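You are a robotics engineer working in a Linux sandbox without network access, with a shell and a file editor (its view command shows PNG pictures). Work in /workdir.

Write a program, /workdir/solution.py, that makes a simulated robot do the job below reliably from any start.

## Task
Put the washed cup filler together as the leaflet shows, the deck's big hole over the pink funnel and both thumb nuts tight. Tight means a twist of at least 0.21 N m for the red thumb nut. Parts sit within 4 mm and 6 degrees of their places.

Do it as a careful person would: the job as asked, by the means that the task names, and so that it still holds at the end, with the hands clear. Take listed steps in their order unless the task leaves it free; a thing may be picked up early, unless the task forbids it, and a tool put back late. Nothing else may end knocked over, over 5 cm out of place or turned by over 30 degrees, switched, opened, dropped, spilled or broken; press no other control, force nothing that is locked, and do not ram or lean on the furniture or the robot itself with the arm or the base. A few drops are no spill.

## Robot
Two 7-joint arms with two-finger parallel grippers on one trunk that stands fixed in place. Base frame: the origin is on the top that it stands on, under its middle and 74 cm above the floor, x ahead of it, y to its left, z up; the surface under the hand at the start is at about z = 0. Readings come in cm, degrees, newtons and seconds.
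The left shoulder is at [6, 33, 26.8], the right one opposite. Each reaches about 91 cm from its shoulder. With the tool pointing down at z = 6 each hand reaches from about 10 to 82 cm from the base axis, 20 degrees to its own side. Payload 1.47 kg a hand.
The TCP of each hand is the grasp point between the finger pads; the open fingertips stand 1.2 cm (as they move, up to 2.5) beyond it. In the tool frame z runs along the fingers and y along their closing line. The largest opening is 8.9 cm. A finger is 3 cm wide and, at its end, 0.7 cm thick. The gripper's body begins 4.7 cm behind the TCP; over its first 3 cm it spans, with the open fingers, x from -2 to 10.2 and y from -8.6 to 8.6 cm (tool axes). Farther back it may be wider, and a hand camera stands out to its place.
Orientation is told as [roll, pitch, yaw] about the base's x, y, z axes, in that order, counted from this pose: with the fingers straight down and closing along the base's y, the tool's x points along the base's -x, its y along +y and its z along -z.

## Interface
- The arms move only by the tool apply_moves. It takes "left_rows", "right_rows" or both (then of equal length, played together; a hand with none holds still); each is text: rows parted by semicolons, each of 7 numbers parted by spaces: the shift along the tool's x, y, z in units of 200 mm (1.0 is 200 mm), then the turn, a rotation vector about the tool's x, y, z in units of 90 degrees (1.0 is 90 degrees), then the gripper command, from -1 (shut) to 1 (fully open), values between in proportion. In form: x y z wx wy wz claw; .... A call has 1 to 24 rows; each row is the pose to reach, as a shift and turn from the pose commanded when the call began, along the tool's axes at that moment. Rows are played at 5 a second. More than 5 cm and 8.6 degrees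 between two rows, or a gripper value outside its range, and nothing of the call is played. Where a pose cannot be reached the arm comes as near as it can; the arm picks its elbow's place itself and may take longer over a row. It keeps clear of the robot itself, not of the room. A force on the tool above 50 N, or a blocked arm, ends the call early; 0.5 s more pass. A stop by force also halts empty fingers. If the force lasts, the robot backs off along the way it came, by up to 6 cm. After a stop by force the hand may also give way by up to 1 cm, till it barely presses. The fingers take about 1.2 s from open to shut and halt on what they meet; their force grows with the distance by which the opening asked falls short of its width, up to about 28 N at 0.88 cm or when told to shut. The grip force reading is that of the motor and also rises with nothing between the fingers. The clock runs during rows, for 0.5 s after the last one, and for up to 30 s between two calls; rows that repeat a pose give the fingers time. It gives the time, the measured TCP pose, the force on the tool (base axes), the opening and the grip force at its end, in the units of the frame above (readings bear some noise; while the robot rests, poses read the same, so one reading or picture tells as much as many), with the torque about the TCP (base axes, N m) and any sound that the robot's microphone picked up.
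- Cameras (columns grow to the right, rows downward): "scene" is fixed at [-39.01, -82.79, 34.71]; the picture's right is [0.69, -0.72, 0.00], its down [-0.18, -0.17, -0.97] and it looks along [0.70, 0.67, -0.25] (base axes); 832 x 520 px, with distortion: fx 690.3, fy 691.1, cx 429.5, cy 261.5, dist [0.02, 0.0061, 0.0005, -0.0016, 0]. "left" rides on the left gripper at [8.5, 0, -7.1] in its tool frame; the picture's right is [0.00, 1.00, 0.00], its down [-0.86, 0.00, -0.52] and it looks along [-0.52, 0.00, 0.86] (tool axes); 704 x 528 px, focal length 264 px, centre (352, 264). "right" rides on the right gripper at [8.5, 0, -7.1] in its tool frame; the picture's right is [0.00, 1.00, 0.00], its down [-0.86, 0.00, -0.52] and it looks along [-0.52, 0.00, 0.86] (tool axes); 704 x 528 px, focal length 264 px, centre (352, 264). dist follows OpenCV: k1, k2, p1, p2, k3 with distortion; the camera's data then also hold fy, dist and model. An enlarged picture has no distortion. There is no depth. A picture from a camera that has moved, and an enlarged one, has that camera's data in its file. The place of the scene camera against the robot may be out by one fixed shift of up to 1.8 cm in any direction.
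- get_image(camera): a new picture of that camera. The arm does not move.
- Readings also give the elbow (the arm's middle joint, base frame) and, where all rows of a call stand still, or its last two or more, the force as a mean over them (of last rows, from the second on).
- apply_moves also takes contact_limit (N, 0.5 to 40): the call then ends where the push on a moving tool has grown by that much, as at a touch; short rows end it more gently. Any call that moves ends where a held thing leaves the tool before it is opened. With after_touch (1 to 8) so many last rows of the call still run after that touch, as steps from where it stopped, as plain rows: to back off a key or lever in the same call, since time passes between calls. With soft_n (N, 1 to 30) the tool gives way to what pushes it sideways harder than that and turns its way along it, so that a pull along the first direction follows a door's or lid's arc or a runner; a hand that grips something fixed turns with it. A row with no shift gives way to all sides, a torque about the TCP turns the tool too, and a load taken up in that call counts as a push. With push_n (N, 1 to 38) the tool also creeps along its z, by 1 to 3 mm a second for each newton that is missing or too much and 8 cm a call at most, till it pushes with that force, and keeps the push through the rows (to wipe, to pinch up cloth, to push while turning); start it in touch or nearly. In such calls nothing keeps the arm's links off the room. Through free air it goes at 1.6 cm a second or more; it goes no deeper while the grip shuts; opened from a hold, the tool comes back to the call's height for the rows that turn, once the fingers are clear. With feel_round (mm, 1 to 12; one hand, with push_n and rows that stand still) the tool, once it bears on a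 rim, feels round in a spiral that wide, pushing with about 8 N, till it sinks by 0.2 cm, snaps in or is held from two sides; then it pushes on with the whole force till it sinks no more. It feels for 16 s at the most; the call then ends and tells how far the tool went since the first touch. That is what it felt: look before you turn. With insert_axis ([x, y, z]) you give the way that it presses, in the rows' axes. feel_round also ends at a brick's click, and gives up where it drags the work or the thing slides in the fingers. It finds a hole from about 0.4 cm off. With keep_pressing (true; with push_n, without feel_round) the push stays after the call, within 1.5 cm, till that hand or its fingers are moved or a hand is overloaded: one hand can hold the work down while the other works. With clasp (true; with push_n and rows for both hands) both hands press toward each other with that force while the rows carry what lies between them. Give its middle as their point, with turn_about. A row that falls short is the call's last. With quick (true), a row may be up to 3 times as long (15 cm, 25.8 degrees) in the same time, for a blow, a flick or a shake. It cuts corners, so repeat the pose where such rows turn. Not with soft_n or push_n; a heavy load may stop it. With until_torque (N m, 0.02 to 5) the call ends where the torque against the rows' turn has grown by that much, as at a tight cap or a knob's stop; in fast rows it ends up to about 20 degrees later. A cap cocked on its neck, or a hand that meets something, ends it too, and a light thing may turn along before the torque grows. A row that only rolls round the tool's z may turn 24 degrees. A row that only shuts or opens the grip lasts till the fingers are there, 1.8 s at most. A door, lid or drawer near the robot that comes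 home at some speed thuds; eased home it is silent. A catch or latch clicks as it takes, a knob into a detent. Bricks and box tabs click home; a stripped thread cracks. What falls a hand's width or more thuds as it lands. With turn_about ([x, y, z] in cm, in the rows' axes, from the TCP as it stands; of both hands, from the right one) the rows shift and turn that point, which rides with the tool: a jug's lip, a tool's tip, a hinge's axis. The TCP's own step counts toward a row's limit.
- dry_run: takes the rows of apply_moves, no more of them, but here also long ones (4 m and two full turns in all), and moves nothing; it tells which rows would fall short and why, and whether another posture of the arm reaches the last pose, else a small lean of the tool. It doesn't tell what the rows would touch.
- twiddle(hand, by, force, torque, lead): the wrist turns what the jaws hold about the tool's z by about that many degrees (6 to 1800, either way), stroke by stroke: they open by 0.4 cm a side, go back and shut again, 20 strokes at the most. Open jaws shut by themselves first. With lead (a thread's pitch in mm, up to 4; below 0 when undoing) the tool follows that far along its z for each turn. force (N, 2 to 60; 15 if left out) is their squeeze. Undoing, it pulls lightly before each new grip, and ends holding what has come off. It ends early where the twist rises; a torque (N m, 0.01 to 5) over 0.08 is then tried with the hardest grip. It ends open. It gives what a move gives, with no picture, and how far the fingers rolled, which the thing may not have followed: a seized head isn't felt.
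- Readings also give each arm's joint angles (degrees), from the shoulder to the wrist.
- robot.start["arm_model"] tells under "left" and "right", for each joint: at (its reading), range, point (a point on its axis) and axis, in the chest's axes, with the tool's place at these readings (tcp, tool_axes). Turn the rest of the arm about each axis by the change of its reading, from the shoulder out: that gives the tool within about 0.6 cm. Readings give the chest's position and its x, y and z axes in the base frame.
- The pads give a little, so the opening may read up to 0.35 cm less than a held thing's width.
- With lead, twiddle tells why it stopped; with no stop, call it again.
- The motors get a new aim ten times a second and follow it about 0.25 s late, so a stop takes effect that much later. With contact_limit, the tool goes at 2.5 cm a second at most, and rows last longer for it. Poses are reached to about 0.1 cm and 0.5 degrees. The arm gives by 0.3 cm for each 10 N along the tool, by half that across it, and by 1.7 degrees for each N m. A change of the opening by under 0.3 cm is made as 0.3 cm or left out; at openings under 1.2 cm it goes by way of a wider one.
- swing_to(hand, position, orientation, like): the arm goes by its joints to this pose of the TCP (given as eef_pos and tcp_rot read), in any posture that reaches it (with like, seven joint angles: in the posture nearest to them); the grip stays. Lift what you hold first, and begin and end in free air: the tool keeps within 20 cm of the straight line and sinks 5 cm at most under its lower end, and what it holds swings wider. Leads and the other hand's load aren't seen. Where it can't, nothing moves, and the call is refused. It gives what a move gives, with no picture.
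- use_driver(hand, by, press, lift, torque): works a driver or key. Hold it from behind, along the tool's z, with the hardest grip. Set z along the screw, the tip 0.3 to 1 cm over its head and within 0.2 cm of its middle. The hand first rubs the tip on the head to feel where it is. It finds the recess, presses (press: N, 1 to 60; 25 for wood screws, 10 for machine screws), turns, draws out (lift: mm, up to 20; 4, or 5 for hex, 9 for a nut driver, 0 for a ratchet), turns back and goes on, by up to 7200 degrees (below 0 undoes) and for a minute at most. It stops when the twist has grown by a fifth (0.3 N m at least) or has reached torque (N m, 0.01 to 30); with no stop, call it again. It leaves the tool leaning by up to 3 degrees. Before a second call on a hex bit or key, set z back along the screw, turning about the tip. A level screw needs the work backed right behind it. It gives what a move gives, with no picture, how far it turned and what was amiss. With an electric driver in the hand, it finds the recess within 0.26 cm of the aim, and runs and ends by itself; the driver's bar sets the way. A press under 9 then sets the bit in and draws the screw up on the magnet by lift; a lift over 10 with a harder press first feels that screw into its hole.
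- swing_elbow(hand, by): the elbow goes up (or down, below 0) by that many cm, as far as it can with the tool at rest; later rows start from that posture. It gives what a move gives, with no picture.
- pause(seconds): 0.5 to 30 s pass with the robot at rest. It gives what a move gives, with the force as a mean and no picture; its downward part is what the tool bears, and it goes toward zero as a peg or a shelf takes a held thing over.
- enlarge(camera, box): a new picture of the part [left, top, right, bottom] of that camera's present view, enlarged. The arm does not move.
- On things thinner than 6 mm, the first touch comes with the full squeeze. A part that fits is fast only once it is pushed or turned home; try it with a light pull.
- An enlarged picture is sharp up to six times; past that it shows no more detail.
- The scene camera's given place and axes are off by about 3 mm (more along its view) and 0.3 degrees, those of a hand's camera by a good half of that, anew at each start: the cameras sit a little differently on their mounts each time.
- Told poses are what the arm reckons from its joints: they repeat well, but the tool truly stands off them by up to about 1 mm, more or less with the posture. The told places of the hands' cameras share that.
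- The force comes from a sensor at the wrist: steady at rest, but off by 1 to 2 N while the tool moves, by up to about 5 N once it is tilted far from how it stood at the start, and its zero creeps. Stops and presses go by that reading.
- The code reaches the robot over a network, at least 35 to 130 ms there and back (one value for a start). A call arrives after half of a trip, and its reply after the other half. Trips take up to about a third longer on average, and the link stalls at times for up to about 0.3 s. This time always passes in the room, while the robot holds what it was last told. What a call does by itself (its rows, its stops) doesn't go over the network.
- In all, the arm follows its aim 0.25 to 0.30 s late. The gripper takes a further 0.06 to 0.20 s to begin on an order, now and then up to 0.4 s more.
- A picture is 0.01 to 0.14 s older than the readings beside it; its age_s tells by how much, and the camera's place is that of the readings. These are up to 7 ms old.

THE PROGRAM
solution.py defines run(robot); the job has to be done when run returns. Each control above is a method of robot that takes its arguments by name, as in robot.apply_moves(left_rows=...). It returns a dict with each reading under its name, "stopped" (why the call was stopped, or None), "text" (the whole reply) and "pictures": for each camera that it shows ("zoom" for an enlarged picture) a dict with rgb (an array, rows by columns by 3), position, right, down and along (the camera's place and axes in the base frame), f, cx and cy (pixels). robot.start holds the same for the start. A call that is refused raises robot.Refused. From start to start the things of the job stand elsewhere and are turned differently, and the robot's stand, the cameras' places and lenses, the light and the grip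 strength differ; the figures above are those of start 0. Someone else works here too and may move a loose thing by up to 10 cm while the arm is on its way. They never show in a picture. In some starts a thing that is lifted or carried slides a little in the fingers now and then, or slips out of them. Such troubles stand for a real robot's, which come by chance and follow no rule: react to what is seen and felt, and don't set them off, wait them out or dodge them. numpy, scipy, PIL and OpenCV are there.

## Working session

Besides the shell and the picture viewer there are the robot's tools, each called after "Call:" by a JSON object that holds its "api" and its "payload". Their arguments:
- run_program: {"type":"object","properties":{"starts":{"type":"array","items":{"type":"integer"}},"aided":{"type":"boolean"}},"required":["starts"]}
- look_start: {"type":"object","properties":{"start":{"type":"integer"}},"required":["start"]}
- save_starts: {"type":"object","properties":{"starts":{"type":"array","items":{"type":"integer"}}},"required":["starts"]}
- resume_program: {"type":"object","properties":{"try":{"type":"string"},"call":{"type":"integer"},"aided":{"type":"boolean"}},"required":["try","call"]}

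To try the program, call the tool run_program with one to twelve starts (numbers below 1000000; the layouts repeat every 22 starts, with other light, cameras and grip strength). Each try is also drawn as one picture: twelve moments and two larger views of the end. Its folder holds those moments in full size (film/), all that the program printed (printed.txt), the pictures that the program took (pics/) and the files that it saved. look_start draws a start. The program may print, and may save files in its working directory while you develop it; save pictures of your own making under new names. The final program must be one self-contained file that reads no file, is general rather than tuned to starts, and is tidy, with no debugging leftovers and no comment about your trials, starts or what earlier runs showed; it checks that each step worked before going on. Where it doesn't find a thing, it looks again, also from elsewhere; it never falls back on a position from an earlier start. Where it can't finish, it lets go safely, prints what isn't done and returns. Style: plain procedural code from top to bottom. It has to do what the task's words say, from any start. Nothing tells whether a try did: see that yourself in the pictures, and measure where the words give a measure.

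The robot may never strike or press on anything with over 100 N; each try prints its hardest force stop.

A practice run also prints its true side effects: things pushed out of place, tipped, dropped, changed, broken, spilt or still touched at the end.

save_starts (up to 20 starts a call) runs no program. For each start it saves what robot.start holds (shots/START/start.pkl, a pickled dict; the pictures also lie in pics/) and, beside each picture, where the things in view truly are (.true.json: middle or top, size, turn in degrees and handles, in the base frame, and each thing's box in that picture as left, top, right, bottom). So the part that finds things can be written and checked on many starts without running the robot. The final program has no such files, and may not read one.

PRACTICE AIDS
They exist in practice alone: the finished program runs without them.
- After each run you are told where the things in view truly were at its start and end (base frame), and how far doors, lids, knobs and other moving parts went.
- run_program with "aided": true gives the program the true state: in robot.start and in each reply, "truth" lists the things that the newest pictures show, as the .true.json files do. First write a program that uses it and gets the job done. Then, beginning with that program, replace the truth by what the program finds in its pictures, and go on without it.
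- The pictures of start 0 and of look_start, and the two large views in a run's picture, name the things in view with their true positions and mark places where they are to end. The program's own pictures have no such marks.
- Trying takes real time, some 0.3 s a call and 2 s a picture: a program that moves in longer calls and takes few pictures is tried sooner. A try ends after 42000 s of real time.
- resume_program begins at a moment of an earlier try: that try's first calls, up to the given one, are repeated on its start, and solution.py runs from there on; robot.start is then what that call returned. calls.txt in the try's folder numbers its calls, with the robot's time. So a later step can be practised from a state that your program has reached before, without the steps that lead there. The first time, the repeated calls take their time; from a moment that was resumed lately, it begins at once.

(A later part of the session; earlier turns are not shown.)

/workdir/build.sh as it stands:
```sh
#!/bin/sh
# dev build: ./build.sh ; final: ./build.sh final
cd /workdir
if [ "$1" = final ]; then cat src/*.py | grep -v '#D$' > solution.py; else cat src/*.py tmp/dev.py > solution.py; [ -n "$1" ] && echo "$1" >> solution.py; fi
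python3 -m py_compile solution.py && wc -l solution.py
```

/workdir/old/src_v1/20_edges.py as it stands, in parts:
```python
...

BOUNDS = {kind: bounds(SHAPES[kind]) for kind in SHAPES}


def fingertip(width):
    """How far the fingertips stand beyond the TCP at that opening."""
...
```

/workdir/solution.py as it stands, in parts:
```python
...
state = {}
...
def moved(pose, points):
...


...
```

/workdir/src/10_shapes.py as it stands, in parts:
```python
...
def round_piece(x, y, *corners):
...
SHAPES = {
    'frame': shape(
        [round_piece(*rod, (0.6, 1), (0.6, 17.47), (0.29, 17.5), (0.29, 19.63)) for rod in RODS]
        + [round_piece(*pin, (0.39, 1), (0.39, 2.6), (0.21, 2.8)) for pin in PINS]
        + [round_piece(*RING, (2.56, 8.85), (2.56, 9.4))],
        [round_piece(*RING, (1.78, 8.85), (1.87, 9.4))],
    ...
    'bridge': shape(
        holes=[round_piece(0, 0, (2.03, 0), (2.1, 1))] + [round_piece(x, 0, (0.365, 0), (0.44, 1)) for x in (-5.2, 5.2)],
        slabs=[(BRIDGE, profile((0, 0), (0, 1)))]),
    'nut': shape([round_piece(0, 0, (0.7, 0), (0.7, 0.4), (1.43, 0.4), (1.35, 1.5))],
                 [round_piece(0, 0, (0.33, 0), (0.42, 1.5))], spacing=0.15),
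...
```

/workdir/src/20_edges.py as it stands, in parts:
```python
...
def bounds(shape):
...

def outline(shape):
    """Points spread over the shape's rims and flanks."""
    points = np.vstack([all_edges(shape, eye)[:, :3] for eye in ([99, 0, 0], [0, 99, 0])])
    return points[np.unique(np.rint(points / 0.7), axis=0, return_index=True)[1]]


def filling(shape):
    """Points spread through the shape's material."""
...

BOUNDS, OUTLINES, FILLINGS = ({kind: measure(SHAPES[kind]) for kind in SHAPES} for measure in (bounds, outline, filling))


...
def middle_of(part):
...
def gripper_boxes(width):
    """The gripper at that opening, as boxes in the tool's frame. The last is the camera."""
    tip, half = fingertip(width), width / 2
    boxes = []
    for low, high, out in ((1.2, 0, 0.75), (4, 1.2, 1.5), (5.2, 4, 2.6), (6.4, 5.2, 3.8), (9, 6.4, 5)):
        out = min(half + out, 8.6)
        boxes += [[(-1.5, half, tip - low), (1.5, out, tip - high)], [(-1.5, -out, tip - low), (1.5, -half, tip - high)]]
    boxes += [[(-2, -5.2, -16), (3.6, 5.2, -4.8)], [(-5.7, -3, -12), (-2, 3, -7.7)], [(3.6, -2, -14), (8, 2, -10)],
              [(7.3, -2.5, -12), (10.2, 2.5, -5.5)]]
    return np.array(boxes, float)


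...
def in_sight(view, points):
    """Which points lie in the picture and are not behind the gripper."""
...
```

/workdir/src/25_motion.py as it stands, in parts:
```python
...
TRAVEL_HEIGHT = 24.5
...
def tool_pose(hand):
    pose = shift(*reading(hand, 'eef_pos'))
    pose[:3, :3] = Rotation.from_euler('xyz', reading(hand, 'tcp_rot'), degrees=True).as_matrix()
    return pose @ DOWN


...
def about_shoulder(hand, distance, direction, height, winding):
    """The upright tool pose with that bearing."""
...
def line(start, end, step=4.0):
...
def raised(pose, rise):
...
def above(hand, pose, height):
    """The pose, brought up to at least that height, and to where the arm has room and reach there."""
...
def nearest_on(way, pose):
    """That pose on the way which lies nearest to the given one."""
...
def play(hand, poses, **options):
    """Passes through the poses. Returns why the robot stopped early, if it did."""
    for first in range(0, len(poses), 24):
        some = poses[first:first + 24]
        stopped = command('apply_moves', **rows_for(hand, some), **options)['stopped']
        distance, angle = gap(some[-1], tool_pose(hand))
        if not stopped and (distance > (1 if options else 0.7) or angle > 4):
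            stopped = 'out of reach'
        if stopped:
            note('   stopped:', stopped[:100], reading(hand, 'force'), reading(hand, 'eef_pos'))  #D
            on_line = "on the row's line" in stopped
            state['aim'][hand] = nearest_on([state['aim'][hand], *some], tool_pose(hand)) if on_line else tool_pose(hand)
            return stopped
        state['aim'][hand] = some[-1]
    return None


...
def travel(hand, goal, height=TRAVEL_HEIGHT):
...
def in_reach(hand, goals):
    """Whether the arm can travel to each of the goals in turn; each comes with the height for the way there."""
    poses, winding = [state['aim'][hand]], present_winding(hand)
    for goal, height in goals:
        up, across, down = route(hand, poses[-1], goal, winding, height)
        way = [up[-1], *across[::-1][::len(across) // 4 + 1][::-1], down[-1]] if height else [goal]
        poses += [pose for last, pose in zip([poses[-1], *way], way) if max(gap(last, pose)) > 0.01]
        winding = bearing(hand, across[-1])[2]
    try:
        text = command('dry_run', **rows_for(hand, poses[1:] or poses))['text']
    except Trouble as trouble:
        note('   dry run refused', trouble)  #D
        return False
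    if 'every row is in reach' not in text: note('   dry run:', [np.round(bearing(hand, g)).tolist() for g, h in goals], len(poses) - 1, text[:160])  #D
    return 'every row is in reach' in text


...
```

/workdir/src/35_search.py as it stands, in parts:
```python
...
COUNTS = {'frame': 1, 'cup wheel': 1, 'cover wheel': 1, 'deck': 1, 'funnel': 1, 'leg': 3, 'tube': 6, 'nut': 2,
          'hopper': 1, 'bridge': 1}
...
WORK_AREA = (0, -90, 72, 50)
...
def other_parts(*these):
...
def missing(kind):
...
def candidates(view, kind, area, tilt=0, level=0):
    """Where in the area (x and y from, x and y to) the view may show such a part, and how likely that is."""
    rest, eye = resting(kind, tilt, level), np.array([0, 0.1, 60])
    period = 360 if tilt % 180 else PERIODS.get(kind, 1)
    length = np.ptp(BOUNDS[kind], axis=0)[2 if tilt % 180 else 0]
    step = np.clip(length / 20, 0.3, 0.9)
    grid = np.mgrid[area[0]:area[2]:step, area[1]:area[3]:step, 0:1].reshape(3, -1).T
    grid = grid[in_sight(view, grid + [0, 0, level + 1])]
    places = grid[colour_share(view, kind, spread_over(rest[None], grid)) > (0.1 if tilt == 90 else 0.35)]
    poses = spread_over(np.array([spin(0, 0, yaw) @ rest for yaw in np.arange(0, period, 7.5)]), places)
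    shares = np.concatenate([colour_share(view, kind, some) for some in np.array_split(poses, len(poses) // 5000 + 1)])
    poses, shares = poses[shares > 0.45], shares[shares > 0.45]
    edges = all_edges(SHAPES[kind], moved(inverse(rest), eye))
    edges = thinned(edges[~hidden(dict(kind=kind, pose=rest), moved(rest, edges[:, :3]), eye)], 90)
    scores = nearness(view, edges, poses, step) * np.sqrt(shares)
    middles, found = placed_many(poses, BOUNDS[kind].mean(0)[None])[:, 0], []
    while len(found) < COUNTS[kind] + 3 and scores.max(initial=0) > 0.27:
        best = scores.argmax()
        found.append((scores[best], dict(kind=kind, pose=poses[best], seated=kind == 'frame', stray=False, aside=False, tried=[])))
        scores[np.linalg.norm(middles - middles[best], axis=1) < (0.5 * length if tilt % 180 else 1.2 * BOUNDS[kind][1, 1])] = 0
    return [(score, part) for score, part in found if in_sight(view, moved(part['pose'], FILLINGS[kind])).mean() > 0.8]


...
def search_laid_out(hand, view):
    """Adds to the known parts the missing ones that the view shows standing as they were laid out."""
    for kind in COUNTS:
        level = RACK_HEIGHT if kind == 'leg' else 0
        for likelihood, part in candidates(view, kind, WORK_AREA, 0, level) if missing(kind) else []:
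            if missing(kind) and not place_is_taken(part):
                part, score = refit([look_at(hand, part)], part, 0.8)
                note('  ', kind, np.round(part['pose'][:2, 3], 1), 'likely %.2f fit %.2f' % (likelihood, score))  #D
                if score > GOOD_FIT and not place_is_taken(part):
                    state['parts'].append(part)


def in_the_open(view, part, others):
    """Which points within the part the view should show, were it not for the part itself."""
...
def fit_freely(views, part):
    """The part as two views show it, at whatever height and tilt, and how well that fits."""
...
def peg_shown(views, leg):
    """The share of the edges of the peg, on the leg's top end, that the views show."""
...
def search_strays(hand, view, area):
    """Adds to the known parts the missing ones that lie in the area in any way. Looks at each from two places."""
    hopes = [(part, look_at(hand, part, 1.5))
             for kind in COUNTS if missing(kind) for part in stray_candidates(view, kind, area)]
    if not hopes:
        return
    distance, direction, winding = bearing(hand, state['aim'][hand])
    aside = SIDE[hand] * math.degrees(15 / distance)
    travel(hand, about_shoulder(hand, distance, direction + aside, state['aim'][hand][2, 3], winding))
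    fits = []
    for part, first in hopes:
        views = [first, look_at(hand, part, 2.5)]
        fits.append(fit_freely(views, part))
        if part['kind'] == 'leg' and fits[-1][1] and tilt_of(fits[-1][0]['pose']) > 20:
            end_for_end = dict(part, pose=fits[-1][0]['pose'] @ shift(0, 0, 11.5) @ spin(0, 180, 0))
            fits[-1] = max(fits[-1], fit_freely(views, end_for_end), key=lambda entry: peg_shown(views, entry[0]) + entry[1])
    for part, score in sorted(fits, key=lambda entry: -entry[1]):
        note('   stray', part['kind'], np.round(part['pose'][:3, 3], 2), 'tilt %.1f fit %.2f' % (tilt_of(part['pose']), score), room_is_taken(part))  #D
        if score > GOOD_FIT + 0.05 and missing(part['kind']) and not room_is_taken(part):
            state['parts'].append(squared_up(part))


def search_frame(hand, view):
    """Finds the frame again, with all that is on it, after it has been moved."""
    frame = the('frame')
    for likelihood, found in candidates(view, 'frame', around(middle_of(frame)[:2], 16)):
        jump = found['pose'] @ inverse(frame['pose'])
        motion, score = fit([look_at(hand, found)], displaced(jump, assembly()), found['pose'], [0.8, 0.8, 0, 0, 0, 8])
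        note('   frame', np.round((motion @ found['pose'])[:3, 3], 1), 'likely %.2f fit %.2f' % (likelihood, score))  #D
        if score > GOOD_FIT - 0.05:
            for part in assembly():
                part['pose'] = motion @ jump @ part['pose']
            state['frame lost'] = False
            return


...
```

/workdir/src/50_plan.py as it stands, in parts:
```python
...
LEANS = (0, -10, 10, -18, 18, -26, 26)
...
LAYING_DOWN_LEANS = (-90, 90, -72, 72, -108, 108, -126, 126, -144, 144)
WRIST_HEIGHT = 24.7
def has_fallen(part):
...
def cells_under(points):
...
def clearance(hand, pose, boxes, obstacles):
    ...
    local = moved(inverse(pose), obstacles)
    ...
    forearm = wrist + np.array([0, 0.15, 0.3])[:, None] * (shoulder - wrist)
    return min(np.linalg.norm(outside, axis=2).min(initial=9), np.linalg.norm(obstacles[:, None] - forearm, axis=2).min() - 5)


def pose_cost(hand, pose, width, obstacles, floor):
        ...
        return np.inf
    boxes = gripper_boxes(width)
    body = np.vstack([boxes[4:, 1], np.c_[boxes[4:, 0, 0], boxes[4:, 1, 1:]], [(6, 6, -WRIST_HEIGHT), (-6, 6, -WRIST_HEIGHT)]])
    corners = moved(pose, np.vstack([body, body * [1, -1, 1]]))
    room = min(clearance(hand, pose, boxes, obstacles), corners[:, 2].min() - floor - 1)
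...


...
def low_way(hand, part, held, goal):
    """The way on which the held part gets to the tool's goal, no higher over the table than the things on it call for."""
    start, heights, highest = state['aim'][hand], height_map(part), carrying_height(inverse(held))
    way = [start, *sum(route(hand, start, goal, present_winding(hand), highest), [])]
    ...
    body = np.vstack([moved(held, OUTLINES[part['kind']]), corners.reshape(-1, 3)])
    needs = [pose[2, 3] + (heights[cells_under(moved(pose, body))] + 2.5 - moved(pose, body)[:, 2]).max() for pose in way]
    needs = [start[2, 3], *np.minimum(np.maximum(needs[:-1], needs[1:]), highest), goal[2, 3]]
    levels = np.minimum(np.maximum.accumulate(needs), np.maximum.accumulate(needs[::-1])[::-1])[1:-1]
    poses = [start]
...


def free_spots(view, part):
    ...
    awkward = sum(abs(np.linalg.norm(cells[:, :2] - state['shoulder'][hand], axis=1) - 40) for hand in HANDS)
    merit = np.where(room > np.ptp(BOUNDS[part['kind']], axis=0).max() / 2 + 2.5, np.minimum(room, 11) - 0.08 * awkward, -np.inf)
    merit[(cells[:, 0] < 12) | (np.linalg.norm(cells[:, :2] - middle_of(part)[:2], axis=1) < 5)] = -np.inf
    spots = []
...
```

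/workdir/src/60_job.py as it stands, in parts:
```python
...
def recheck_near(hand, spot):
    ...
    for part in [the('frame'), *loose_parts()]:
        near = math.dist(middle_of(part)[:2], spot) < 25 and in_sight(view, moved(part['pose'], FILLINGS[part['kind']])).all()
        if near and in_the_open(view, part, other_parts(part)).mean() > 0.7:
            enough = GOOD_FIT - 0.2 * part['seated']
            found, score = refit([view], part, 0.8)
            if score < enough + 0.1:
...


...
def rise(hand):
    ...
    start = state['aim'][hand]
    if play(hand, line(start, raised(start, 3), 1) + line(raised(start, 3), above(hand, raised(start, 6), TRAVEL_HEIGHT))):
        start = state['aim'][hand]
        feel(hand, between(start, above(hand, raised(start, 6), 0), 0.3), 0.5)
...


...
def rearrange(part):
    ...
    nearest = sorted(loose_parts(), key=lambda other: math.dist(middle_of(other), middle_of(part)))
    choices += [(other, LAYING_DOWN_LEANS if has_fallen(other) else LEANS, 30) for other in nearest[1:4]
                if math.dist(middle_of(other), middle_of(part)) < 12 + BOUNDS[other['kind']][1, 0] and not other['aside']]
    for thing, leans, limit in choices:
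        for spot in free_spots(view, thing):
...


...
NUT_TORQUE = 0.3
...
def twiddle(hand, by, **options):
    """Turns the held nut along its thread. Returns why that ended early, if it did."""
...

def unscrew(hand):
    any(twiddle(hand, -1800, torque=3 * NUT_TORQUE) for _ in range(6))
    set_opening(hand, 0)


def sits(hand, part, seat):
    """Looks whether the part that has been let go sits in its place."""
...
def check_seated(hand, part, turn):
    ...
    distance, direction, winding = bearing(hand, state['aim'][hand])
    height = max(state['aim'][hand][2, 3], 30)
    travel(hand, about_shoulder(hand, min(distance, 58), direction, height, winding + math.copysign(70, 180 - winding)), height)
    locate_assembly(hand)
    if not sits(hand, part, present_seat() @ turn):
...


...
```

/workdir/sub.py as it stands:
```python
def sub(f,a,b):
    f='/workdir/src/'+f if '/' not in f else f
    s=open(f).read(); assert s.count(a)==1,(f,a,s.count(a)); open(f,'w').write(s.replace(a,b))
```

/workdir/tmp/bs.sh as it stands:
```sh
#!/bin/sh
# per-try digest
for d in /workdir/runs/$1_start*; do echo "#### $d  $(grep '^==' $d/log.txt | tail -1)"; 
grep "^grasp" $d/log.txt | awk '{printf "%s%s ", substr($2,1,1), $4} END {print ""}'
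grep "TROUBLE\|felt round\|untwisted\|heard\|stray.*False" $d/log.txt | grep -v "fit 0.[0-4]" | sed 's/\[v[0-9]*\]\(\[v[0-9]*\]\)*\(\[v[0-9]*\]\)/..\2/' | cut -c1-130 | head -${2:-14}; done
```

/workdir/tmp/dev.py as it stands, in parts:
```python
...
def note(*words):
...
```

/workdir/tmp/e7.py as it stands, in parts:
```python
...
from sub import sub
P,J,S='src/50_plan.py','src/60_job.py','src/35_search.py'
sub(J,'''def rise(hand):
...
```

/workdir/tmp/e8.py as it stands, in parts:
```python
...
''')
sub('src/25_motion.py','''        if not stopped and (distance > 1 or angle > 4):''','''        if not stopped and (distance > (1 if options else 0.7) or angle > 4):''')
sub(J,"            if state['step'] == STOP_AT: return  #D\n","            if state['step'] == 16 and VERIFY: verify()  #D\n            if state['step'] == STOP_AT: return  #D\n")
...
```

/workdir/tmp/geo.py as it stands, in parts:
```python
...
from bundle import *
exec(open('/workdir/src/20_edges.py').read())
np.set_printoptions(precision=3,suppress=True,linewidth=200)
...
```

View /workdir/start0/pics/000_scene.png

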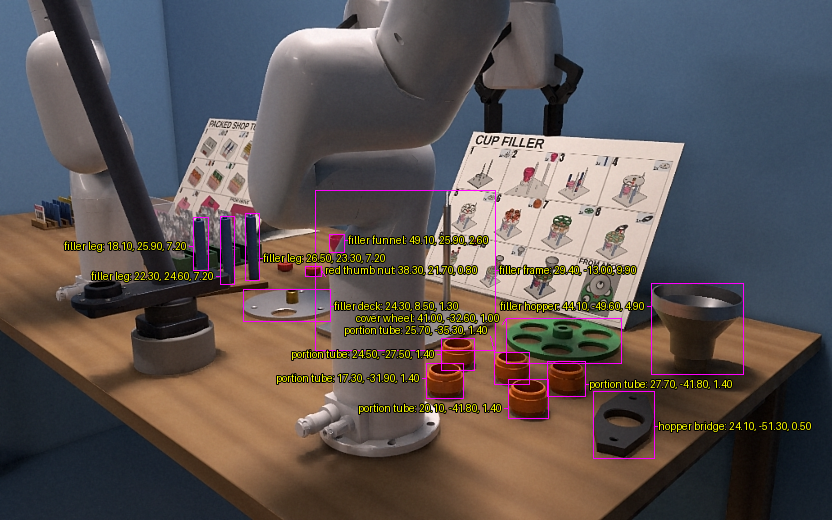

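```bash
cd /workdir && cat > tmp/tidy.py <<'EOF'
from sub import sub
sub('10_shapes.py', """        holes=[round_piece(0, 0, (2.03, 0), (2.1, 1))] + [round_piece(x, 0, (0.365, 0), (0.44, 1)) for x in (-5.2, 5.2)],
""", """        holes=[round_piece(0, 0, (2.03, 0), (2.1, 1))]
        + [round_piece(x, 0, (0.365, 0), (0.44, 1)) for x in (-5.2, 5.2)],
""")
sub('20_edges.py', "def outline(shape):", "def outer_points(shape):")
sub('20_edges.py', """BOUNDS, OUTLINES, FILLINGS = ({kind: measure(SHAPES[kind]) for kind in SHAPES} for measure in (bounds, outline, filling))
""", """BOUNDS = {kind: bounds(SHAPES[kind]) for kind in SHAPES}
OUTLINES = {kind: outer_points(SHAPES[kind]) for kind in SHAPES}
FILLINGS = {kind: filling(SHAPES[kind]) for kind in SHAPES}
""")
sub('20_edges.py', """        boxes += [[(-1.5, half, tip - low), (1.5, out, tip - high)], [(-1.5, -out, tip - low), (1.5, -half, tip - high)]]
""", """        boxes.append([(-1.5, half, tip - low), (1.5, out, tip - high)])
        boxes.append([(-1.5, -out, tip - low), (1.5, -half, tip - high)])
""")
sub('25_motion.py', """            on_line = "on the row's line" in stopped
            state['aim'][hand] = nearest_on([state['aim'][hand], *some], tool_pose(hand)) if on_line else tool_pose(hand)
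""", """            way, pose = [state['aim'][hand], *some], tool_pose(hand)
            state['aim'][hand] = nearest_on(way, pose) if "on the row's line" in stopped else pose
""")
sub('35_search.py', """    while len(found) < COUNTS[kind] + 3 and scores.max(initial=0) > 0.27:
        best = scores.argmax()
        found.append((scores[best], dict(kind=kind, pose=poses[best], seated=kind == 'frame', stray=False, aside=False, tried=[])))
        scores[np.linalg.norm(middles - middles[best], axis=1) < (0.5 * length if tilt % 180 else 1.2 * BOUNDS[kind][1, 1])] = 0
""", """    apart = 0.5 * length if tilt % 180 else 1.2 * BOUNDS[kind][1, 1]
    while len(found) < COUNTS[kind] + 3 and scores.max(initial=0) > 0.27:
        best = scores.argmax()
        part = dict(kind=kind, pose=poses[best], seated=kind == 'frame', stray=False, aside=False, tried=[])
        found.append((scores[best], part))
        scores[np.linalg.norm(middles - middles[best], axis=1) < apart] = 0
""")
sub('35_search.py', """            fits[-1] = max(fits[-1], fit_freely(views, end_for_end), key=lambda entry: peg_shown(views, entry[0]) + entry[1])
""", """            both = fits[-1], fit_freely(views, end_for_end)
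            fits[-1] = max(both, key=lambda entry: peg_shown(views, entry[0]) + entry[1])
""")
sub('35_search.py', """        for likelihood, part in candidates(view, kind, WORK_AREA, 0, level) if missing(kind) else []:
""", """        for _, part in candidates(view, kind, WORK_AREA, 0, level) if missing(kind) else []:
""")
sub('35_search.py', "np.round(part['pose'][:2, 3], 1), 'likely %.2f fit %.2f' % (likelihood, score))", "np.round(part['pose'][:2, 3], 1), 'likely %.2f fit %.2f' % (_, score))")
sub('35_search.py', "    for likelihood, found in candidates(view, 'frame'", "    for _, found in candidates(view, 'frame'")
sub('35_search.py', "[:3, 3], 1), 'likely %.2f fit %.2f' % (likelihood, score))", "[:3, 3], 1), 'likely %.2f fit %.2f' % (_, score))")
sub('50_plan.py', """    return min(np.linalg.norm(outside, axis=2).min(initial=9), np.linalg.norm(obstacles[:, None] - forearm, axis=2).min() - 5)
""", """    return min(np.linalg.norm(outside, axis=2).min(initial=9),
               np.linalg.norm(obstacles[:, None] - forearm, axis=2).min() - 5)
""")
sub('50_plan.py', """    body = np.vstack([boxes[4:, 1], np.c_[boxes[4:, 0, 0], boxes[4:, 1, 1:]], [(6, 6, -WRIST_HEIGHT), (-6, 6, -WRIST_HEIGHT)]])
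""", """    wrist = [(6, 6, -WRIST_HEIGHT), (-6, 6, -WRIST_HEIGHT)]
    body = np.vstack([boxes[4:, 1], np.c_[boxes[4:, 0, 0], boxes[4:, 1, 1:]], wrist])
""")
sub('50_plan.py', '''    """The way on which the held part gets to the tool's goal, no higher over the table than the things on it call for."""
''', '''    """The way to the tool's goal that takes the held part no higher than the things on the table call for."""
''')
sub('50_plan.py', """    needs = [pose[2, 3] + (heights[cells_under(moved(pose, body))] + 2.5 - moved(pose, body)[:, 2]).max() for pose in way]
""", """    needs = [pose[2, 3] + (heights[cells_under(moved(pose, body))] + 2.5 - moved(pose, body)[:, 2]).max()
             for pose in way]
""")
sub('50_plan.py', """    merit = np.where(room > np.ptp(BOUNDS[part['kind']], axis=0).max() / 2 + 2.5, np.minimum(room, 11) - 0.08 * awkward, -np.inf)
""", """    roomy = room > np.ptp(BOUNDS[part['kind']], axis=0).max() / 2 + 2.5
    merit = np.where(roomy, np.minimum(room, 11) - 0.08 * awkward, -np.inf)
""")
sub('60_job.py', """        near = math.dist(middle_of(part)[:2], spot) < 25 and in_sight(view, moved(part['pose'], FILLINGS[part['kind']])).all()
        if near and in_the_open(view, part, other_parts(part)).mean() > 0.7:
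""", """        near = math.dist(middle_of(part)[:2], spot) < 25
        whole = in_sight(view, moved(part['pose'], FILLINGS[part['kind']])).all()
        if near and whole and in_the_open(view, part, other_parts(part)).mean() > 0.7:
""")
sub('60_job.py', """    if play(hand, line(start, raised(start, 3), 1) + line(raised(start, 3), above(hand, raised(start, 6), TRAVEL_HEIGHT))):
""", """    free = raised(start, 3)
    if play(hand, line(start, free, 1) + line(free, above(hand, raised(free, 3), TRAVEL_HEIGHT))):
""")
sub('60_job.py', """    choices += [(other, LAYING_DOWN_LEANS if has_fallen(other) else LEANS, 30) for other in nearest[1:4]
                if math.dist(middle_of(other), middle_of(part)) < 12 + BOUNDS[other['kind']][1, 0] and not other['aside']]
""", """    for other in nearest[1:4]:
        if math.dist(middle_of(other), middle_of(part)) < 12 + BOUNDS[other['kind']][1, 0] and not other['aside']:
            choices.append((other, LAYING_DOWN_LEANS if has_fallen(other) else LEANS, 30))
""")
sub('60_job.py', """    height = max(state['aim'][hand][2, 3], 30)
    travel(hand, about_shoulder(hand, min(distance, 58), direction, height, winding + math.copysign(70, 180 - winding)), height)
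""", """    height, winding = max(state['aim'][hand][2, 3], 30), winding + math.copysign(70, 180 - winding)
    travel(hand, about_shoulder(hand, min(distance, 58), direction, height, winding), height)
""")
sub('60_job.py', """def unscrew(hand):
    any(twiddle(hand, -1800, torque=3 * NUT_TORQUE) for _ in range(6))
""", '''def unscrew(hand):
    """Takes the held nut off its thread."""
    for _ in range(6):
        if twiddle(hand, -1800, torque=3 * NUT_TORQUE):
            break
''')
EOF
PYTHONPATH=. python3 tmp/tidy.py && ./build.sh final && awk 'length>120{print FNR": "length": "$0}' solution.py
cat > tmp/lint.py <<'EOF'
import ast,re,collections
src=open('solution.py').read(); tree=ast.parse(src)
words=collections.Counter(re.findall(r'\w+',src))
for n in tree.body:
    names=[]
    if isinstance(n,(ast.FunctionDef,ast.ClassDef)): names=[n.name]
    if isinstance(n,ast.Assign): names=[x.id for t in n.targets for x in ast.walk(t) if isinstance(x,ast.Name)]
    for k in names:
        if words[k]<2: print('unused global',k)
import builtins
glob={n.name for n in tree.body if isinstance(n,(ast.FunctionDef,ast.ClassDef))}|{x.id for n in tree.body if isinstance(n,ast.Assign) for t in n.targets for x in ast.walk(t) if isinstance(x,ast.Name)}|{'math','cv2','np','Rotation'}
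for f in tree.body:
    if isinstance(f,ast.FunctionDef):
        st={x.id for x in ast.walk(f) if isinstance(x,ast.Name) and isinstance(x.ctx,ast.Store)}|{a.arg for x in ast.walk(f) if isinstance(x,ast.arguments) for a in x.args+[y for y in (x.vararg,x.kwarg) if y]}|{x.name for x in ast.walk(f) if isinstance(x,ast.ExceptHandler) and x.name}
        ld={x.id for x in ast.walk(f) if isinstance(x,ast.Name) and isinstance(x.ctx,ast.Load)}
        if st-ld-{'_'}: print(f.name,'unused',st-ld-{'_'})
        if ld-st-glob-set(dir(builtins)): print(f.name,'undefined',ld-st-glob-set(dir(builtins)))
        if st&glob: print(f.name,'shadows',st&glob)
print('triple blank', [src[:m.start()].count('\n') for m in re.finditer(r'\n\n\n\n',src)], repr(src[-30:]))
print('def spacing', [src[:m.start()].count('\n') for m in re.finditer(r'[^\n]\n\n?def ',src) if not src[:m.start()+1].split('\n')[-1].startswith('# ---')])
keys=collections.Counter(re.findall(r"state\['([^']+)'\]",src)); print(keys)
EOF
python3 tmp/lint.py
```

```text
1644 solution.py
unused global run
inside shadows {'shape'}
all_edges shadows {'shape'}
bounds shadows {'shape'}
outer_points shadows {'shape'}
filling shadows {'shape'}
raised shadows {'rise'}
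in_reach unused {'trouble'}
edge_planes shadows {'rise'}
triple blank [] "e hands away, %s.' % trouble)\n"
def spacing []
Counter({'aim': 36, 'load': 19, 'parts': 16, 'shoulder': 9, 'step': 9, 'opening': 8, 'parked': 5, 'lost': 5, 'frame lost': 4, 'harmless': 4, 'camera error': 3, 'mount': 3, 'calibrated': 3, 'robot': 2, 'readings': 2, 'f': 2, 'surveys': 2, 'surveyed for': 2})
```

```bash
cd /workdir && sed -i 's/\bshape(/make_shape(/g' src/10_shapes.py && sed -i 's/\brise(hand)/bring_up(hand)/g' src/60_job.py && PYTHONPATH=. python3 - <<'EOF'
from sub import sub
sub('25_motion.py', """    except Trouble as trouble:
        note('   dry run refused', trouble)  #D""", """    except Trouble:
        note('   dry run refused')  #D""")
EOF
./build.sh final && python3 tmp/lint.py | head -5; ./build.sh; tail -2 solution.py
```

```text
1644 solution.py
unused global run
triple blank [] "e hands away, %s.' % trouble)\n"
def spacing []
Counter({'aim': 36, 'load': 19, 'parts': 16, 'shoulder': 9, 'step': 9, 'opening': 8, 'parked': 5, 'lost': 5, 'frame lost': 4, 'harmless': 4, 'camera error': 3, 'mount': 3, 'calibrated': 3, 'robot': 2, 'readings': 2, 'f': 2, 'surveys': 2, 'surveyed for': 2})
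1758 solution.py
        note('VERIFY', out)
        let_go(hand, 'nut')
```

Call:
{"api": "run_program", "payload": {"starts": [22,26,27,29,30,45]}}

```text
start 22: the program ran to its end; ended at 1006 s after 476 calls; force stops 0; side effects: none; picture: runs/030_start22/film.png
truly, at the start (base frame, cm): filler frame middle [29.4, -13.0, 9.9], turned -90.0 degrees; filler funnel middle [49.1, 25.9, 2.6], turned -72.0 degrees; filler leg middle [18.1, 25.9, 7.2], turned -107.0 degrees; filler leg middle [22.3, 24.6, 7.2], turned -107.0 degrees; filler leg middle [26.5, 23.3, 7.2], turned -107.0 degrees; filler deck middle [24.3, 8.5, 1.3], turned -50.0 degrees; cup wheel middle [43.0, 9.0, 1.1], turned -78.0 degrees; portion tube middle [12.8, -24.7, 1.4], turned -109.0 degrees; portion tube middle [17.2, -31.9, 1.4], turned -117.0 degrees; portion tube middle [20.0, -41.8, 1.4], turned -96.0 degrees; portion tube middle [24.5, -27.5, 1.4], turned -82.0 degrees; portion tube middle [25.6, -35.3, 1.4], turned -95.0 degrees; portion tube middle [27.7, -41.8, 1.4], turned -90.0 degrees; cover wheel middle [41.0, -32.6, 1.0], turned -65.0 degrees; hopper bridge middle [24.1, -51.3, 0.5], turned -72.0 degrees; filler hopper middle [44.1, -49.6, 4.9], turned -94.0 degrees
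truly, at the end (base frame, cm): filler frame middle [29.4, -13.0, 9.9], turned -90.0 degrees; filler funnel middle [22.7, -13.1, 9.6], turned -135.0 degrees; filler leg middle [24.7, -18.4, 7.0], turned -148.0 degrees; filler leg middle [24.8, -7.7, 7.0], turned -17.0 degrees; filler leg middle [34.0, -13.0, 7.0], turned 123.0 degrees; filler deck middle [27.8, -13.1, 13.8], turned -90.0 degrees; cup wheel middle [27.8, -13.1, 14.2], turned -90.0 degrees; portion tube middle [30.5, -17.6, 14.6], turned -168.0 degrees; portion tube middle [25.3, -17.7, 14.6], turned -12.0 degrees; portion tube middle [22.6, -13.2, 14.6], turned -17.0 degrees; portion tube middle [25.2, -8.7, 14.6], turned -53.0 degrees; portion tube middle [30.4, -8.6, 14.6], turned -91.0 degrees; portion tube middle [33.0, -13.1, 14.6], turned -48.0 degrees; cover wheel middle [27.8, -13.0, 16.3], turned -30.0 degrees; hopper bridge middle [33.1, -13.0, 18.0], turned -90.0 degrees; filler hopper middle [33.0, -13.0, 21.2], turned -34.0 degrees
Step 1: the funnel is no longer where it was seen.

start 26: the program ran to its end; ended at 946 s after 441 calls; force stops 0; side effects: none; picture: runs/030_start26/film.png
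truly, at the start (base frame, cm): filler frame middle [30.6, -12.7, 9.9], turned -90.0 degrees; filler funnel middle [46.1, 26.3, 2.6], turned -102.0 degrees; filler leg middle [22.2, 27.3, 7.2], turned -107.0 degrees; filler leg middle [26.4, 26.1, 7.2], turned -107.0 degrees; filler leg middle [30.6, 24.8, 7.2], turned -107.0 degrees; filler deck middle [24.3, 8.5, 1.3], turned -50.0 degrees; cup wheel middle [43.0, 9.0, 1.1], turned -78.0 degrees; portion tube middle [15.5, -25.0, 1.4], turned -105.0 degrees; portion tube middle [17.0, -32.1, 1.4], turned -69.0 degrees; portion tube middle [14.7, -41.9, 1.4], turned -74.0 degrees; portion tube middle [23.5, -28.1, 1.4], turned -91.0 degrees; portion tube middle [26.7, -34.1, 1.4], turned -93.0 degrees; portion tube middle [24.2, -41.4, 1.4], turned -114.0 degrees; cover wheel middle [41.0, -32.6, 1.0], turned -65.0 degrees; hopper bridge middle [19.2, -50.6, 0.5], turned -75.0 degrees; filler hopper middle [39.8, -50.4, 4.9], turned -91.0 degrees
truly, at the end (base frame, cm): filler frame middle [30.7, -12.7, 9.9], turned -90.0 degrees; filler funnel middle [23.9, -12.8, 9.6], turned -162.0 degrees; filler leg middle [25.9, -18.1, 7.0], turned -156.0 degrees; filler leg middle [35.2, -12.7, 7.0], turned 124.0 degrees; filler deck middle [29.0, -12.7, 13.8], turned -90.0 degrees; cup wheel middle [29.0, -12.8, 14.2], turned -90.0 degrees; portion tube middle [26.4, -17.3, 14.6], turned -84.0 degrees; portion tube middle [31.6, -17.4, 14.6], turned -49.0 degrees; portion tube middle [23.9, -12.7, 14.6], turned 10.0 degrees; portion tube middle [26.5, -8.2, 14.6], turned -72.0 degrees; portion tube middle [34.2, -12.8, 14.6], turned -24.0 degrees; cover wheel middle [29.1, -12.6, 16.3], turned -31.0 degrees; hopper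 bridge middle [34.3, -12.7, 18.0], turned -90.0 degrees; filler hopper middle [34.2, -12.8, 21.2], turned -28.0 degrees; red thumb nut middle [29.1, -12.7, 19.2], turned 32.0 degrees; red thumb nut middle [39.5, -12.7, 19.2], turned 18.0 degrees

start 27: the program ran to its end; ended at 513 s after 315 calls; force stops 0; side effects: none; picture: runs/030_start27/film.png
truly, at the start (base frame, cm): filler frame middle [29.4, -13.0, 9.9], turned -90.0 degrees; filler funnel middle [46.2, 27.7, 2.6], turned -84.0 degrees; filler leg middle [15.9, 22.8, 7.2], turned -85.0 degrees; filler leg middle [20.3, 23.2, 7.2], turned -85.0 degrees; filler leg middle [24.7, 23.5, 7.2], turned -85.0 degrees; filler deck middle [24.3, 8.5, 1.3], turned -50.0 degrees; cup wheel middle [42.7, 8.5, 1.1], turned -81.0 degrees; portion tube middle [12.7, -17.4, 1.4], turned -98.0 degrees; portion tube middle [20.4, -29.9, 1.4], turned -106.0 degrees; portion tube middle [20.6, -40.2, 1.4], turned -62.0 degrees; portion tube middle [27.7, -27.0, 1.4], turned -90.0 degrees; portion tube middle [27.3, -35.6, 1.4], turned -89.0 degrees; portion tube middle [27.2, -41.8, 1.4], turned -86.0 degrees; cover wheel middle [41.0, -32.6, 1.0], turned -65.0 degrees; hopper bridge middle [17.5, -50.8, 0.5], turned -71.0 degrees; filler hopper middle [40.1, -49.7, 4.9], turned -97.0 degrees
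truly, at the end (base frame, cm): filler frame middle [29.4, -13.0, 9.9], turned -90.0 degrees; filler funnel middle [22.6, -13.0, 9.6], turned -153.0 degrees; filler leg middle [24.6, -7.6, 7.0], turned -72.0 degrees; filler leg middle [34.0, -12.9, 7.0], turned -135.0 degrees; filler leg middle [57.1, 22.0, 0.9], turned -23.0 degrees; filler deck middle [24.3, 8.5, 1.3], turned -50.0 degrees; cup wheel middle [42.5, 8.3, 1.1], turned -81.0 degrees; portion tube middle [12.7, -17.4, 1.4], turned -98.0 degrees; portion tube middle [20.4, -29.9, 1.4], turned -106.0 degrees; portion tube middle [20.6, -40.2, 1.4], turned -62.0 degrees; portion tube middle [27.7, -27.0, 1.4], turned -90.0 degrees; portion tube middle [27.3, -35.6, 1.4], turned -89.0 degrees; portion tube middle [27.2, -41.8, 1.4], turned -86.0 degrees; cover wheel middle [41.0, -32.6, 1.0], turned -65.0 degrees; hopper bridge middle [17.5, -50.8, 0.5], turned -71.0 degrees; filler hopper middle [40.1, -49.7, 4.9], turned -97.0 degrees
Step 2: the left arm did not get where it was sent (stopped in row 10 (left hand): the held thing left the tool; the commanded pose is now the measured one).
Step 2: the hand did not get down to the leg.
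Step 3: the left arm did not get where it was sent (stopped in row 9 (left hand): the held thing left the tool; the commanded pose is now the measured one).
Step 4: the hand did not get down to the leg.
Step 4: the hand did not get down to the leg.
Step 4: the hand did not get down to the leg.
Step 4: the hand did not get down to the leg.
Step 4: the hand did not get down to the leg.
Step 4: the hand did not get down to the leg.
Step 4: the left arm did not get where it was sent (stopped in row 4 (left hand): the arm was blocked (hand on something outside); the commanded pose is now the measured one).
Step 4: the left arm did not get where it was sent (stopped in row 12 (left hand): the arm was blocked (hand on something outside); the commanded pose is now the measured one).
Step 4: the left arm did not get where it was sent (stopped in row 13 (left hand): the arm was blocked; the commanded pose is now the measured one).
Step 4: the left arm did not get where it was sent (stopped in row 3 (left hand): the arm was blocked (hand on something outside); the commanded pose is now the measured one).
Not done. Still to be fitted: leg, deck, cup wheel, tube, tube, tube, tube, tube, tube, cover wheel, bridge, nut, nut, hopper.

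start 29: the program ran to its end; ended at 1549 s after 863 calls; force stops 0; side effects: none; picture: runs/030_start29/film.png
truly, at the start (base frame, cm): filler frame middle [29.4, -33.0, 9.9], turned -90.0 degrees; filler funnel middle [43.7, 3.6, 2.6], turned -119.0 degrees; filler leg middle [14.7, 5.5, 7.2], turned -88.0 degrees; filler leg middle [19.1, 5.7, 7.2], turned -88.0 degrees; filler leg middle [23.5, 5.8, 7.2], turned -88.0 degrees; filler deck middle [24.3, -11.5, 1.3], turned -50.0 degrees; cup wheel middle [43.0, -11.0, 1.1], turned -78.0 degrees; portion tube middle [20.0, -46.3, 1.4], turned -71.0 degrees; portion tube middle [14.4, -56.0, 1.4], turned -83.0 degrees; portion tube middle [6.8, -59.8, 1.4], turned -67.0 degrees; portion tube middle [27.0, -48.2, 1.4], turned -94.0 degrees; portion tube middle [27.2, -55.3, 1.4], turned -84.0 degrees; portion tube middle [22.3, -62.8, 1.4], turned -111.0 degrees; cover wheel middle [41.0, -52.6, 1.0], turned -65.0 degrees; hopper bridge middle [18.7, -70.7, 0.5], turned -90.0 degrees; filler hopper middle [49.4, -69.4, 4.9], turned -84.0 degrees
truly, at the end (base frame, cm): filler frame middle [29.5, -32.9, 9.9], turned -89.0 degrees; filler funnel middle [22.6, -33.1, 9.6], turned -158.0 degrees; filler leg middle [24.9, -38.3, 7.0], turned 173.0 degrees; filler leg middle [34.1, -32.7, 7.0], turned -127.0 degrees; filler deck middle [27.9, -32.9, 13.8], turned -89.0 degrees; cup wheel middle [28.0, -32.9, 14.2], turned -88.0 degrees; portion tube middle [30.7, -37.2, 14.6], turned 39.0 degrees; portion tube middle [25.6, -37.4, 14.6], turned -31.0 degrees; portion tube middle [25.2, -28.4, 14.6], turned 65.0 degrees; portion tube middle [22.7, -33.0, 14.6], turned -11.0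 degrees; portion tube middle [30.5, -28.2, 14.6], turned -42.0 degrees; portion tube middle [33.1, -32.7, 14.6], turned -19.0 degrees; cover wheel middle [27.9, -32.9, 16.3], turned -28.0 degrees; hopper bridge middle [33.1, -32.7, 18.0], turned -89.0 degrees; filler hopper middle [33.2, -32.7, 21.2], turned -47.0 degrees; red thumb nut middle [27.9, -32.9, 19.2], turned 37.0 degrees
Step 16: the right arm did not get where it was sent (stopped in row 14 (right hand): the held thing left the tool; the commanded pose is now the measured one).
Step 16: the nut has slid in the fingers.
Step 16: the nut has slid in the fingers.
Step 16: the nut has slid in the fingers.
Step 16: the nut has slid in the fingers.
Step 16: the nut does not sit in its place.
Step 16: the nut did not come up with the hand.
Step 16: the nut has slid in the fingers.
Step 16: the nut has slid in the fingers.

start 30: the program ran to its end; ended at 916 s after 448 calls; force stops 0; side effects: none; picture: runs/030_start30/film.png
truly, at the start (base frame, cm): filler frame middle [34.4, -18.0, 9.9], turned -90.0 degrees; filler funnel middle [59.7, 8.6, 2.6], turned -79.0 degrees; filler leg middle [26.4, 23.7, 7.2], turned -116.0 degrees; filler leg middle [30.4, 21.8, 7.2], turned -116.0 degrees; filler leg middle [34.3, 19.8, 7.2], turned -116.0 degrees; filler deck middle [17.1, 1.1, 1.3], turned -82.0 degrees; cup wheel middle [43.3, 2.8, 1.1], turned -82.0 degrees; portion tube middle [16.5, -27.2, 1.4], turned -109.0 degrees; portion tube middle [17.0, -33.8, 1.4], turned -88.0 degrees; portion tube middle [32.1, -31.0, 1.4], turned -76.0 degrees; portion tube middle [28.7, -38.7, 1.4], turned -71.0 degrees; portion tube middle [31.0, -46.0, 1.4], turned -96.0 degrees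; cover wheel middle [46.0, -37.6, 1.0], turned -65.0 degrees; hopper bridge middle [29.4, -55.9, 0.5], turned -99.0 degrees; filler hopper middle [49.0, -54.9, 4.9], turned -87.0 degrees; red thumb nut middle [29.8, 6.5, 0.8], turned 73.0 degrees
truly, at the end (base frame, cm): filler frame middle [34.4, -18.0, 9.9], turned -90.0 degrees; filler funnel middle [27.6, -18.0, 9.6], turned -76.0 degrees; filler leg middle [29.7, -23.3, 7.0], turned -157.0 degrees; filler leg middle [29.8, -12.6, 7.0], turned -173.0 degrees; filler leg middle [39.0, -18.0, 7.0], turned 129.0 degrees; filler deck middle [32.8, -18.0, 13.8], turned -90.0 degrees; cup wheel middle [32.7, -18.0, 14.2], turned -90.0 degrees; portion tube middle [30.1, -22.4, 14.6], turned -81.0 degrees; portion tube middle [35.2, -22.5, 14.6], turned -68.0 degrees; portion tube middle [27.6, -18.0, 14.6], turned 12.0 degrees; portion tube middle [35.4, -13.6, 14.6], turned -68.0 degrees; portion tube middle [30.1, -13.4, 14.6], turned -12.0 degrees; portion tube middle [37.9, -18.1, 14.6], turned -45.0 degrees; cover wheel middle [32.8, -18.0, 16.3], turned -31.0 degrees; hopper bridge middle [38.0, -18.0, 18.0], turned -91.0 degrees; filler hopper middle [38.0, -18.0, 21.2], turned -29.0 degrees

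start 45: the program ran to its end; ended at 994 s after 484 calls; force stops 0; side effects: none; picture: runs/030_start45/film.png
truly, at the start (base frame, cm): filler frame middle [34.4, -13.0, 9.9], turned -90.0 degrees; filler funnel middle [49.1, 25.0, 2.6], turned -60.0 degrees; filler leg middle [20.7, 26.2, 7.2], turned -94.0 degrees; filler leg middle [25.1, 25.9, 7.2], turned -94.0 degrees; filler leg middle [29.5, 25.6, 7.2], turned -94.0 degrees; filler deck middle [19.1, 8.1, 1.3], turned -26.0 degrees; cup wheel middle [48.0, 9.0, 1.1], turned -81.0 degrees; portion tube middle [23.6, -26.9, 1.4], turned -94.0 degrees; portion tube middle [12.6, -21.3, 1.4], turned -90.0 degrees; portion tube middle [20.3, -41.5, 1.4], turned -100.0 degrees; portion tube middle [30.8, -25.6, 1.4], turned -91.0 degrees; portion tube middle [26.6, -37.2, 1.4], turned -100.0 degrees; portion tube middle [32.7, -41.8, 1.4], turned -90.0 degrees; cover wheel middle [46.0, -32.6, 1.0], turned -65.0 degrees; hopper bridge middle [29.7, -49.2, 0.5], turned -91.0 degrees; filler hopper middle [43.8, -49.1, 4.9], turned -90.0 degrees
truly, at the end (base frame, cm): filler frame middle [34.4, -13.0, 9.9], turned -90.0 degrees; filler funnel middle [27.5, -13.1, 9.6], turned -120.0 degrees; filler leg middle [29.7, -18.4, 7.0], turned -134.0 degrees; filler leg middle [29.7, -7.7, 7.0], turned -174.0 degrees; filler leg middle [38.9, -13.0, 7.0], turned 130.0 degrees; filler deck middle [32.8, -13.0, 13.8], turned -89.0 degrees; cup wheel middle [32.7, -13.1, 14.2], turned -90.0 degrees; portion tube middle [27.4, -13.1, 14.6], turned -2.0 degrees; portion tube middle [35.3, -17.6, 14.6], turned -140.0 degrees; portion tube middle [30.1, -17.7, 14.6], turned 26.0 degrees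; portion tube middle [35.2, -8.5, 14.6], turned -104.0 degrees; portion tube middle [30.0, -8.6, 14.6], turned -140.0 degrees; portion tube middle [37.9, -13.0, 14.6], turned 37.0 degrees; cover wheel middle [32.8, -13.1, 16.3], turned -30.0 degrees; hopper bridge middle [38.0, -13.0, 18.0], turned -89.0 degrees; filler hopper middle [37.9, -12.9, 21.2], turned -26.0 degrees
Step 6: the left arm did not get where it was sent (stopped in row 4 (left hand): the held thing left the tool; the commanded pose is now the measured one).
Step 7: the right arm did not get where it was sent (stopped in row 14 (right hand): the held thing left the tool; the commanded pose is now the measured one).
```

```bash
cd /workdir && sh tmp/bs.sh 030 16; cat tmp/lg.sh
```

```text
#### /workdir/runs/030_start22  == 16 hopper time 963 calls 449
l1.6 l1.7 l4.0 r3.7 l4.3 l3.1 l2.2 r5.1 r5.1 r5.1 r4.6 r6.2 r12.2 r2.4 r1.1 l4.7 l4.1 r0.6 
TROUBLE the funnel is no longer where it was seen
..[v41]   stray funnel [43.71 32.35  0.15] tilt 0.1 fit 0.97 False
   untwisted 31.1 [39.1, -3.9, 5.6, 92.9, 0.4, 90.9, 69.6] None
   untwisted 138.4 [44.6, -3.8, 0.3, 93.0, 0.0, 90.8, -0.4] None
   untwisted 37.4 [44.3, -4.1, 0.6, 93.2, 0.1, 90.7, -40.2] None
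   felt round, left -0.06 stopped in row 2 (left hand): it sank and bears again, or is held from two sides; the commanded pose is 
#### /workdir/runs/030_start26  == 16 hopper time 906 calls 415
l1.6 l4.0 l2.1 l2.4 l3.1 l2.2 r5.4 r5.0 r5.1 r5.3 r8.9 r10.8 r2.3 r1.3 l4.5 l4.3 r0.6 
   felt round, left -0.11 None [-0.01, 0.08, -0.14] [13.3, 2.5, 7.8]
#### /workdir/runs/030_start27  == 3 leg time 506 calls 312
l1.7 l4.6 l21.7 r6.8 l4.0 l1.2 l15.1 r22.6 l22.6 r29.6 l26.0 l0.2 l16.6 l19.2 l4.2 l8.8 l8.8 
   heard thud 102.3
TROUBLE the left arm did not get where it was sent (stopped in row 10 (left hand): the held thing left the tool; the commanded pos
..[v40]   stray leg [33.44 14.52  0.76] tilt 88.9 fit 0.90 False
TROUBLE the hand did not get down to the leg
   heard thud 202.9
TROUBLE the left arm did not get where it was sent (stopped in row 9 (left hand): the held thing left the tool; the commanded pose
..[v59]   stray leg [22.96 10.47  0.67] tilt 0.1 fit 0.95 False
TROUBLE the hand did not get down to the leg
TROUBLE the hand did not get down to the leg
TROUBLE the hand did not get down to the leg
TROUBLE the hand did not get down to the leg
TROUBLE the hand did not get down to the leg
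TROUBLE the hand did not get down to the leg
..[v94]   stray leg [54.63 16.49  0.78] tilt 89.0 fit 0.88 False
TROUBLE the left arm did not get where it was sent (stopped in row 4 (left hand): the arm was blocked (hand on something outside);
TROUBLE the left arm did not get where it was sent (stopped in row 12 (left hand): the arm was blocked (hand on something outside)
#### /workdir/runs/030_start29  == 16 hopper time 1514 calls 840
l10.8 r5.8 r2.5 r1.8 r3.1 r2.3 r4.2 r4.4 r4.2 r5.1 r5.9 r9.0 r2.4 r1.0 r4.4 r4.0 r4.2 r6.2 r8.3 r10.2 r12.4 r8.9 r11.5 r8.7 r4.6 r6.4 r7.2 l8.1 r4.6 r0.2 
   felt round, left -1.23 stopped in row 2 (right hand): it sank and bears again, or is held from two sides; the commanded pose is
   heard thud 745.8
TROUBLE the right arm did not get where it was sent (stopped in row 14 (right hand): the held thing left the tool; the commanded p
..[v139]   stray nut [45.08 -7.35  0.02] tilt 2.6 fit 0.66 False
TROUBLE the nut has slid in the fingers
TROUBLE the nut has slid in the fingers
TROUBLE the nut has slid in the fingers
TROUBLE the nut has slid in the fingers
TROUBLE the nut does not sit in its place
..[v190]   stray nut [ 38.22 -32.97  20.57] tilt 179.4 fit 0.68 False
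TROUBLE the nut did not come up with the hand
..[v216]   stray nut [34.01 -4.71  1.43] tilt 89.9 fit 0.76 False
..[v239]   stray nut [20.17 -5.18 -0.18] tilt 4.3 fit 0.63 False
   stray nut [20.25 -5.18  1.49] tilt 177.7 fit 0.59 False
..[v259]   stray nut [20.36 -5.13 -0.19] tilt 5.0 fit 0.62 False
   stray nut [20.31 -5.22  1.45] tilt 178.3 fit 0.59 False
#### /workdir/runs/030_start30  == 16 hopper time 881 calls 422
l2.8 l4.6 l1.8 l1.5 l3.4 l2.4 r4.6 r4.9 r4.0 r4.7 r7.4 r10.8 r2.5 r1.2 l4.9 r4.8 r0.1 
#### /workdir/runs/030_start45  == 16 hopper time 954 calls 459
l1.6 l4.2 l2.8 l3.0 l3.3 l2.1 l2.2 r5.3 r5.6 r5.9 r4.7 r5.5 r4.4 r9.6 r2.1 r3.5 r4.2 l5.1 r0.6 
TROUBLE the left arm did not get where it was sent (stopped in row 4 (left hand): the held thing left the tool; the commanded pose
..[v63]   stray cup wheel [48.34  9.06  0.06] tilt 0.2 fit 0.73 False
   heard thud 318.6
TROUBLE the right arm did not get where it was sent (stopped in row 14 (right hand): the held thing left the tool; the commanded p
..[v94]   stray tube [ 39.36 -24.62   0.05] tilt 0.3 fit 0.98 False
#!/bin/sh
# lg.sh RUNDIR [lines] [width]
grep -v "likely\|dry run:\|reckon\|assembly\|local \|width " /workdir/runs/$1/log.txt | sed 's/\[v[0-9]*\]\(\[v[0-9]*\]\)*\(\[v[0-9]*\]\)/..\2/; s/stopped in row/row/; s/; the commanded[^[]*/ /; s/the force on the tool changed by as much as was asked/touch/' | cut -c1-${3:-170} | head -${2:-70}
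```

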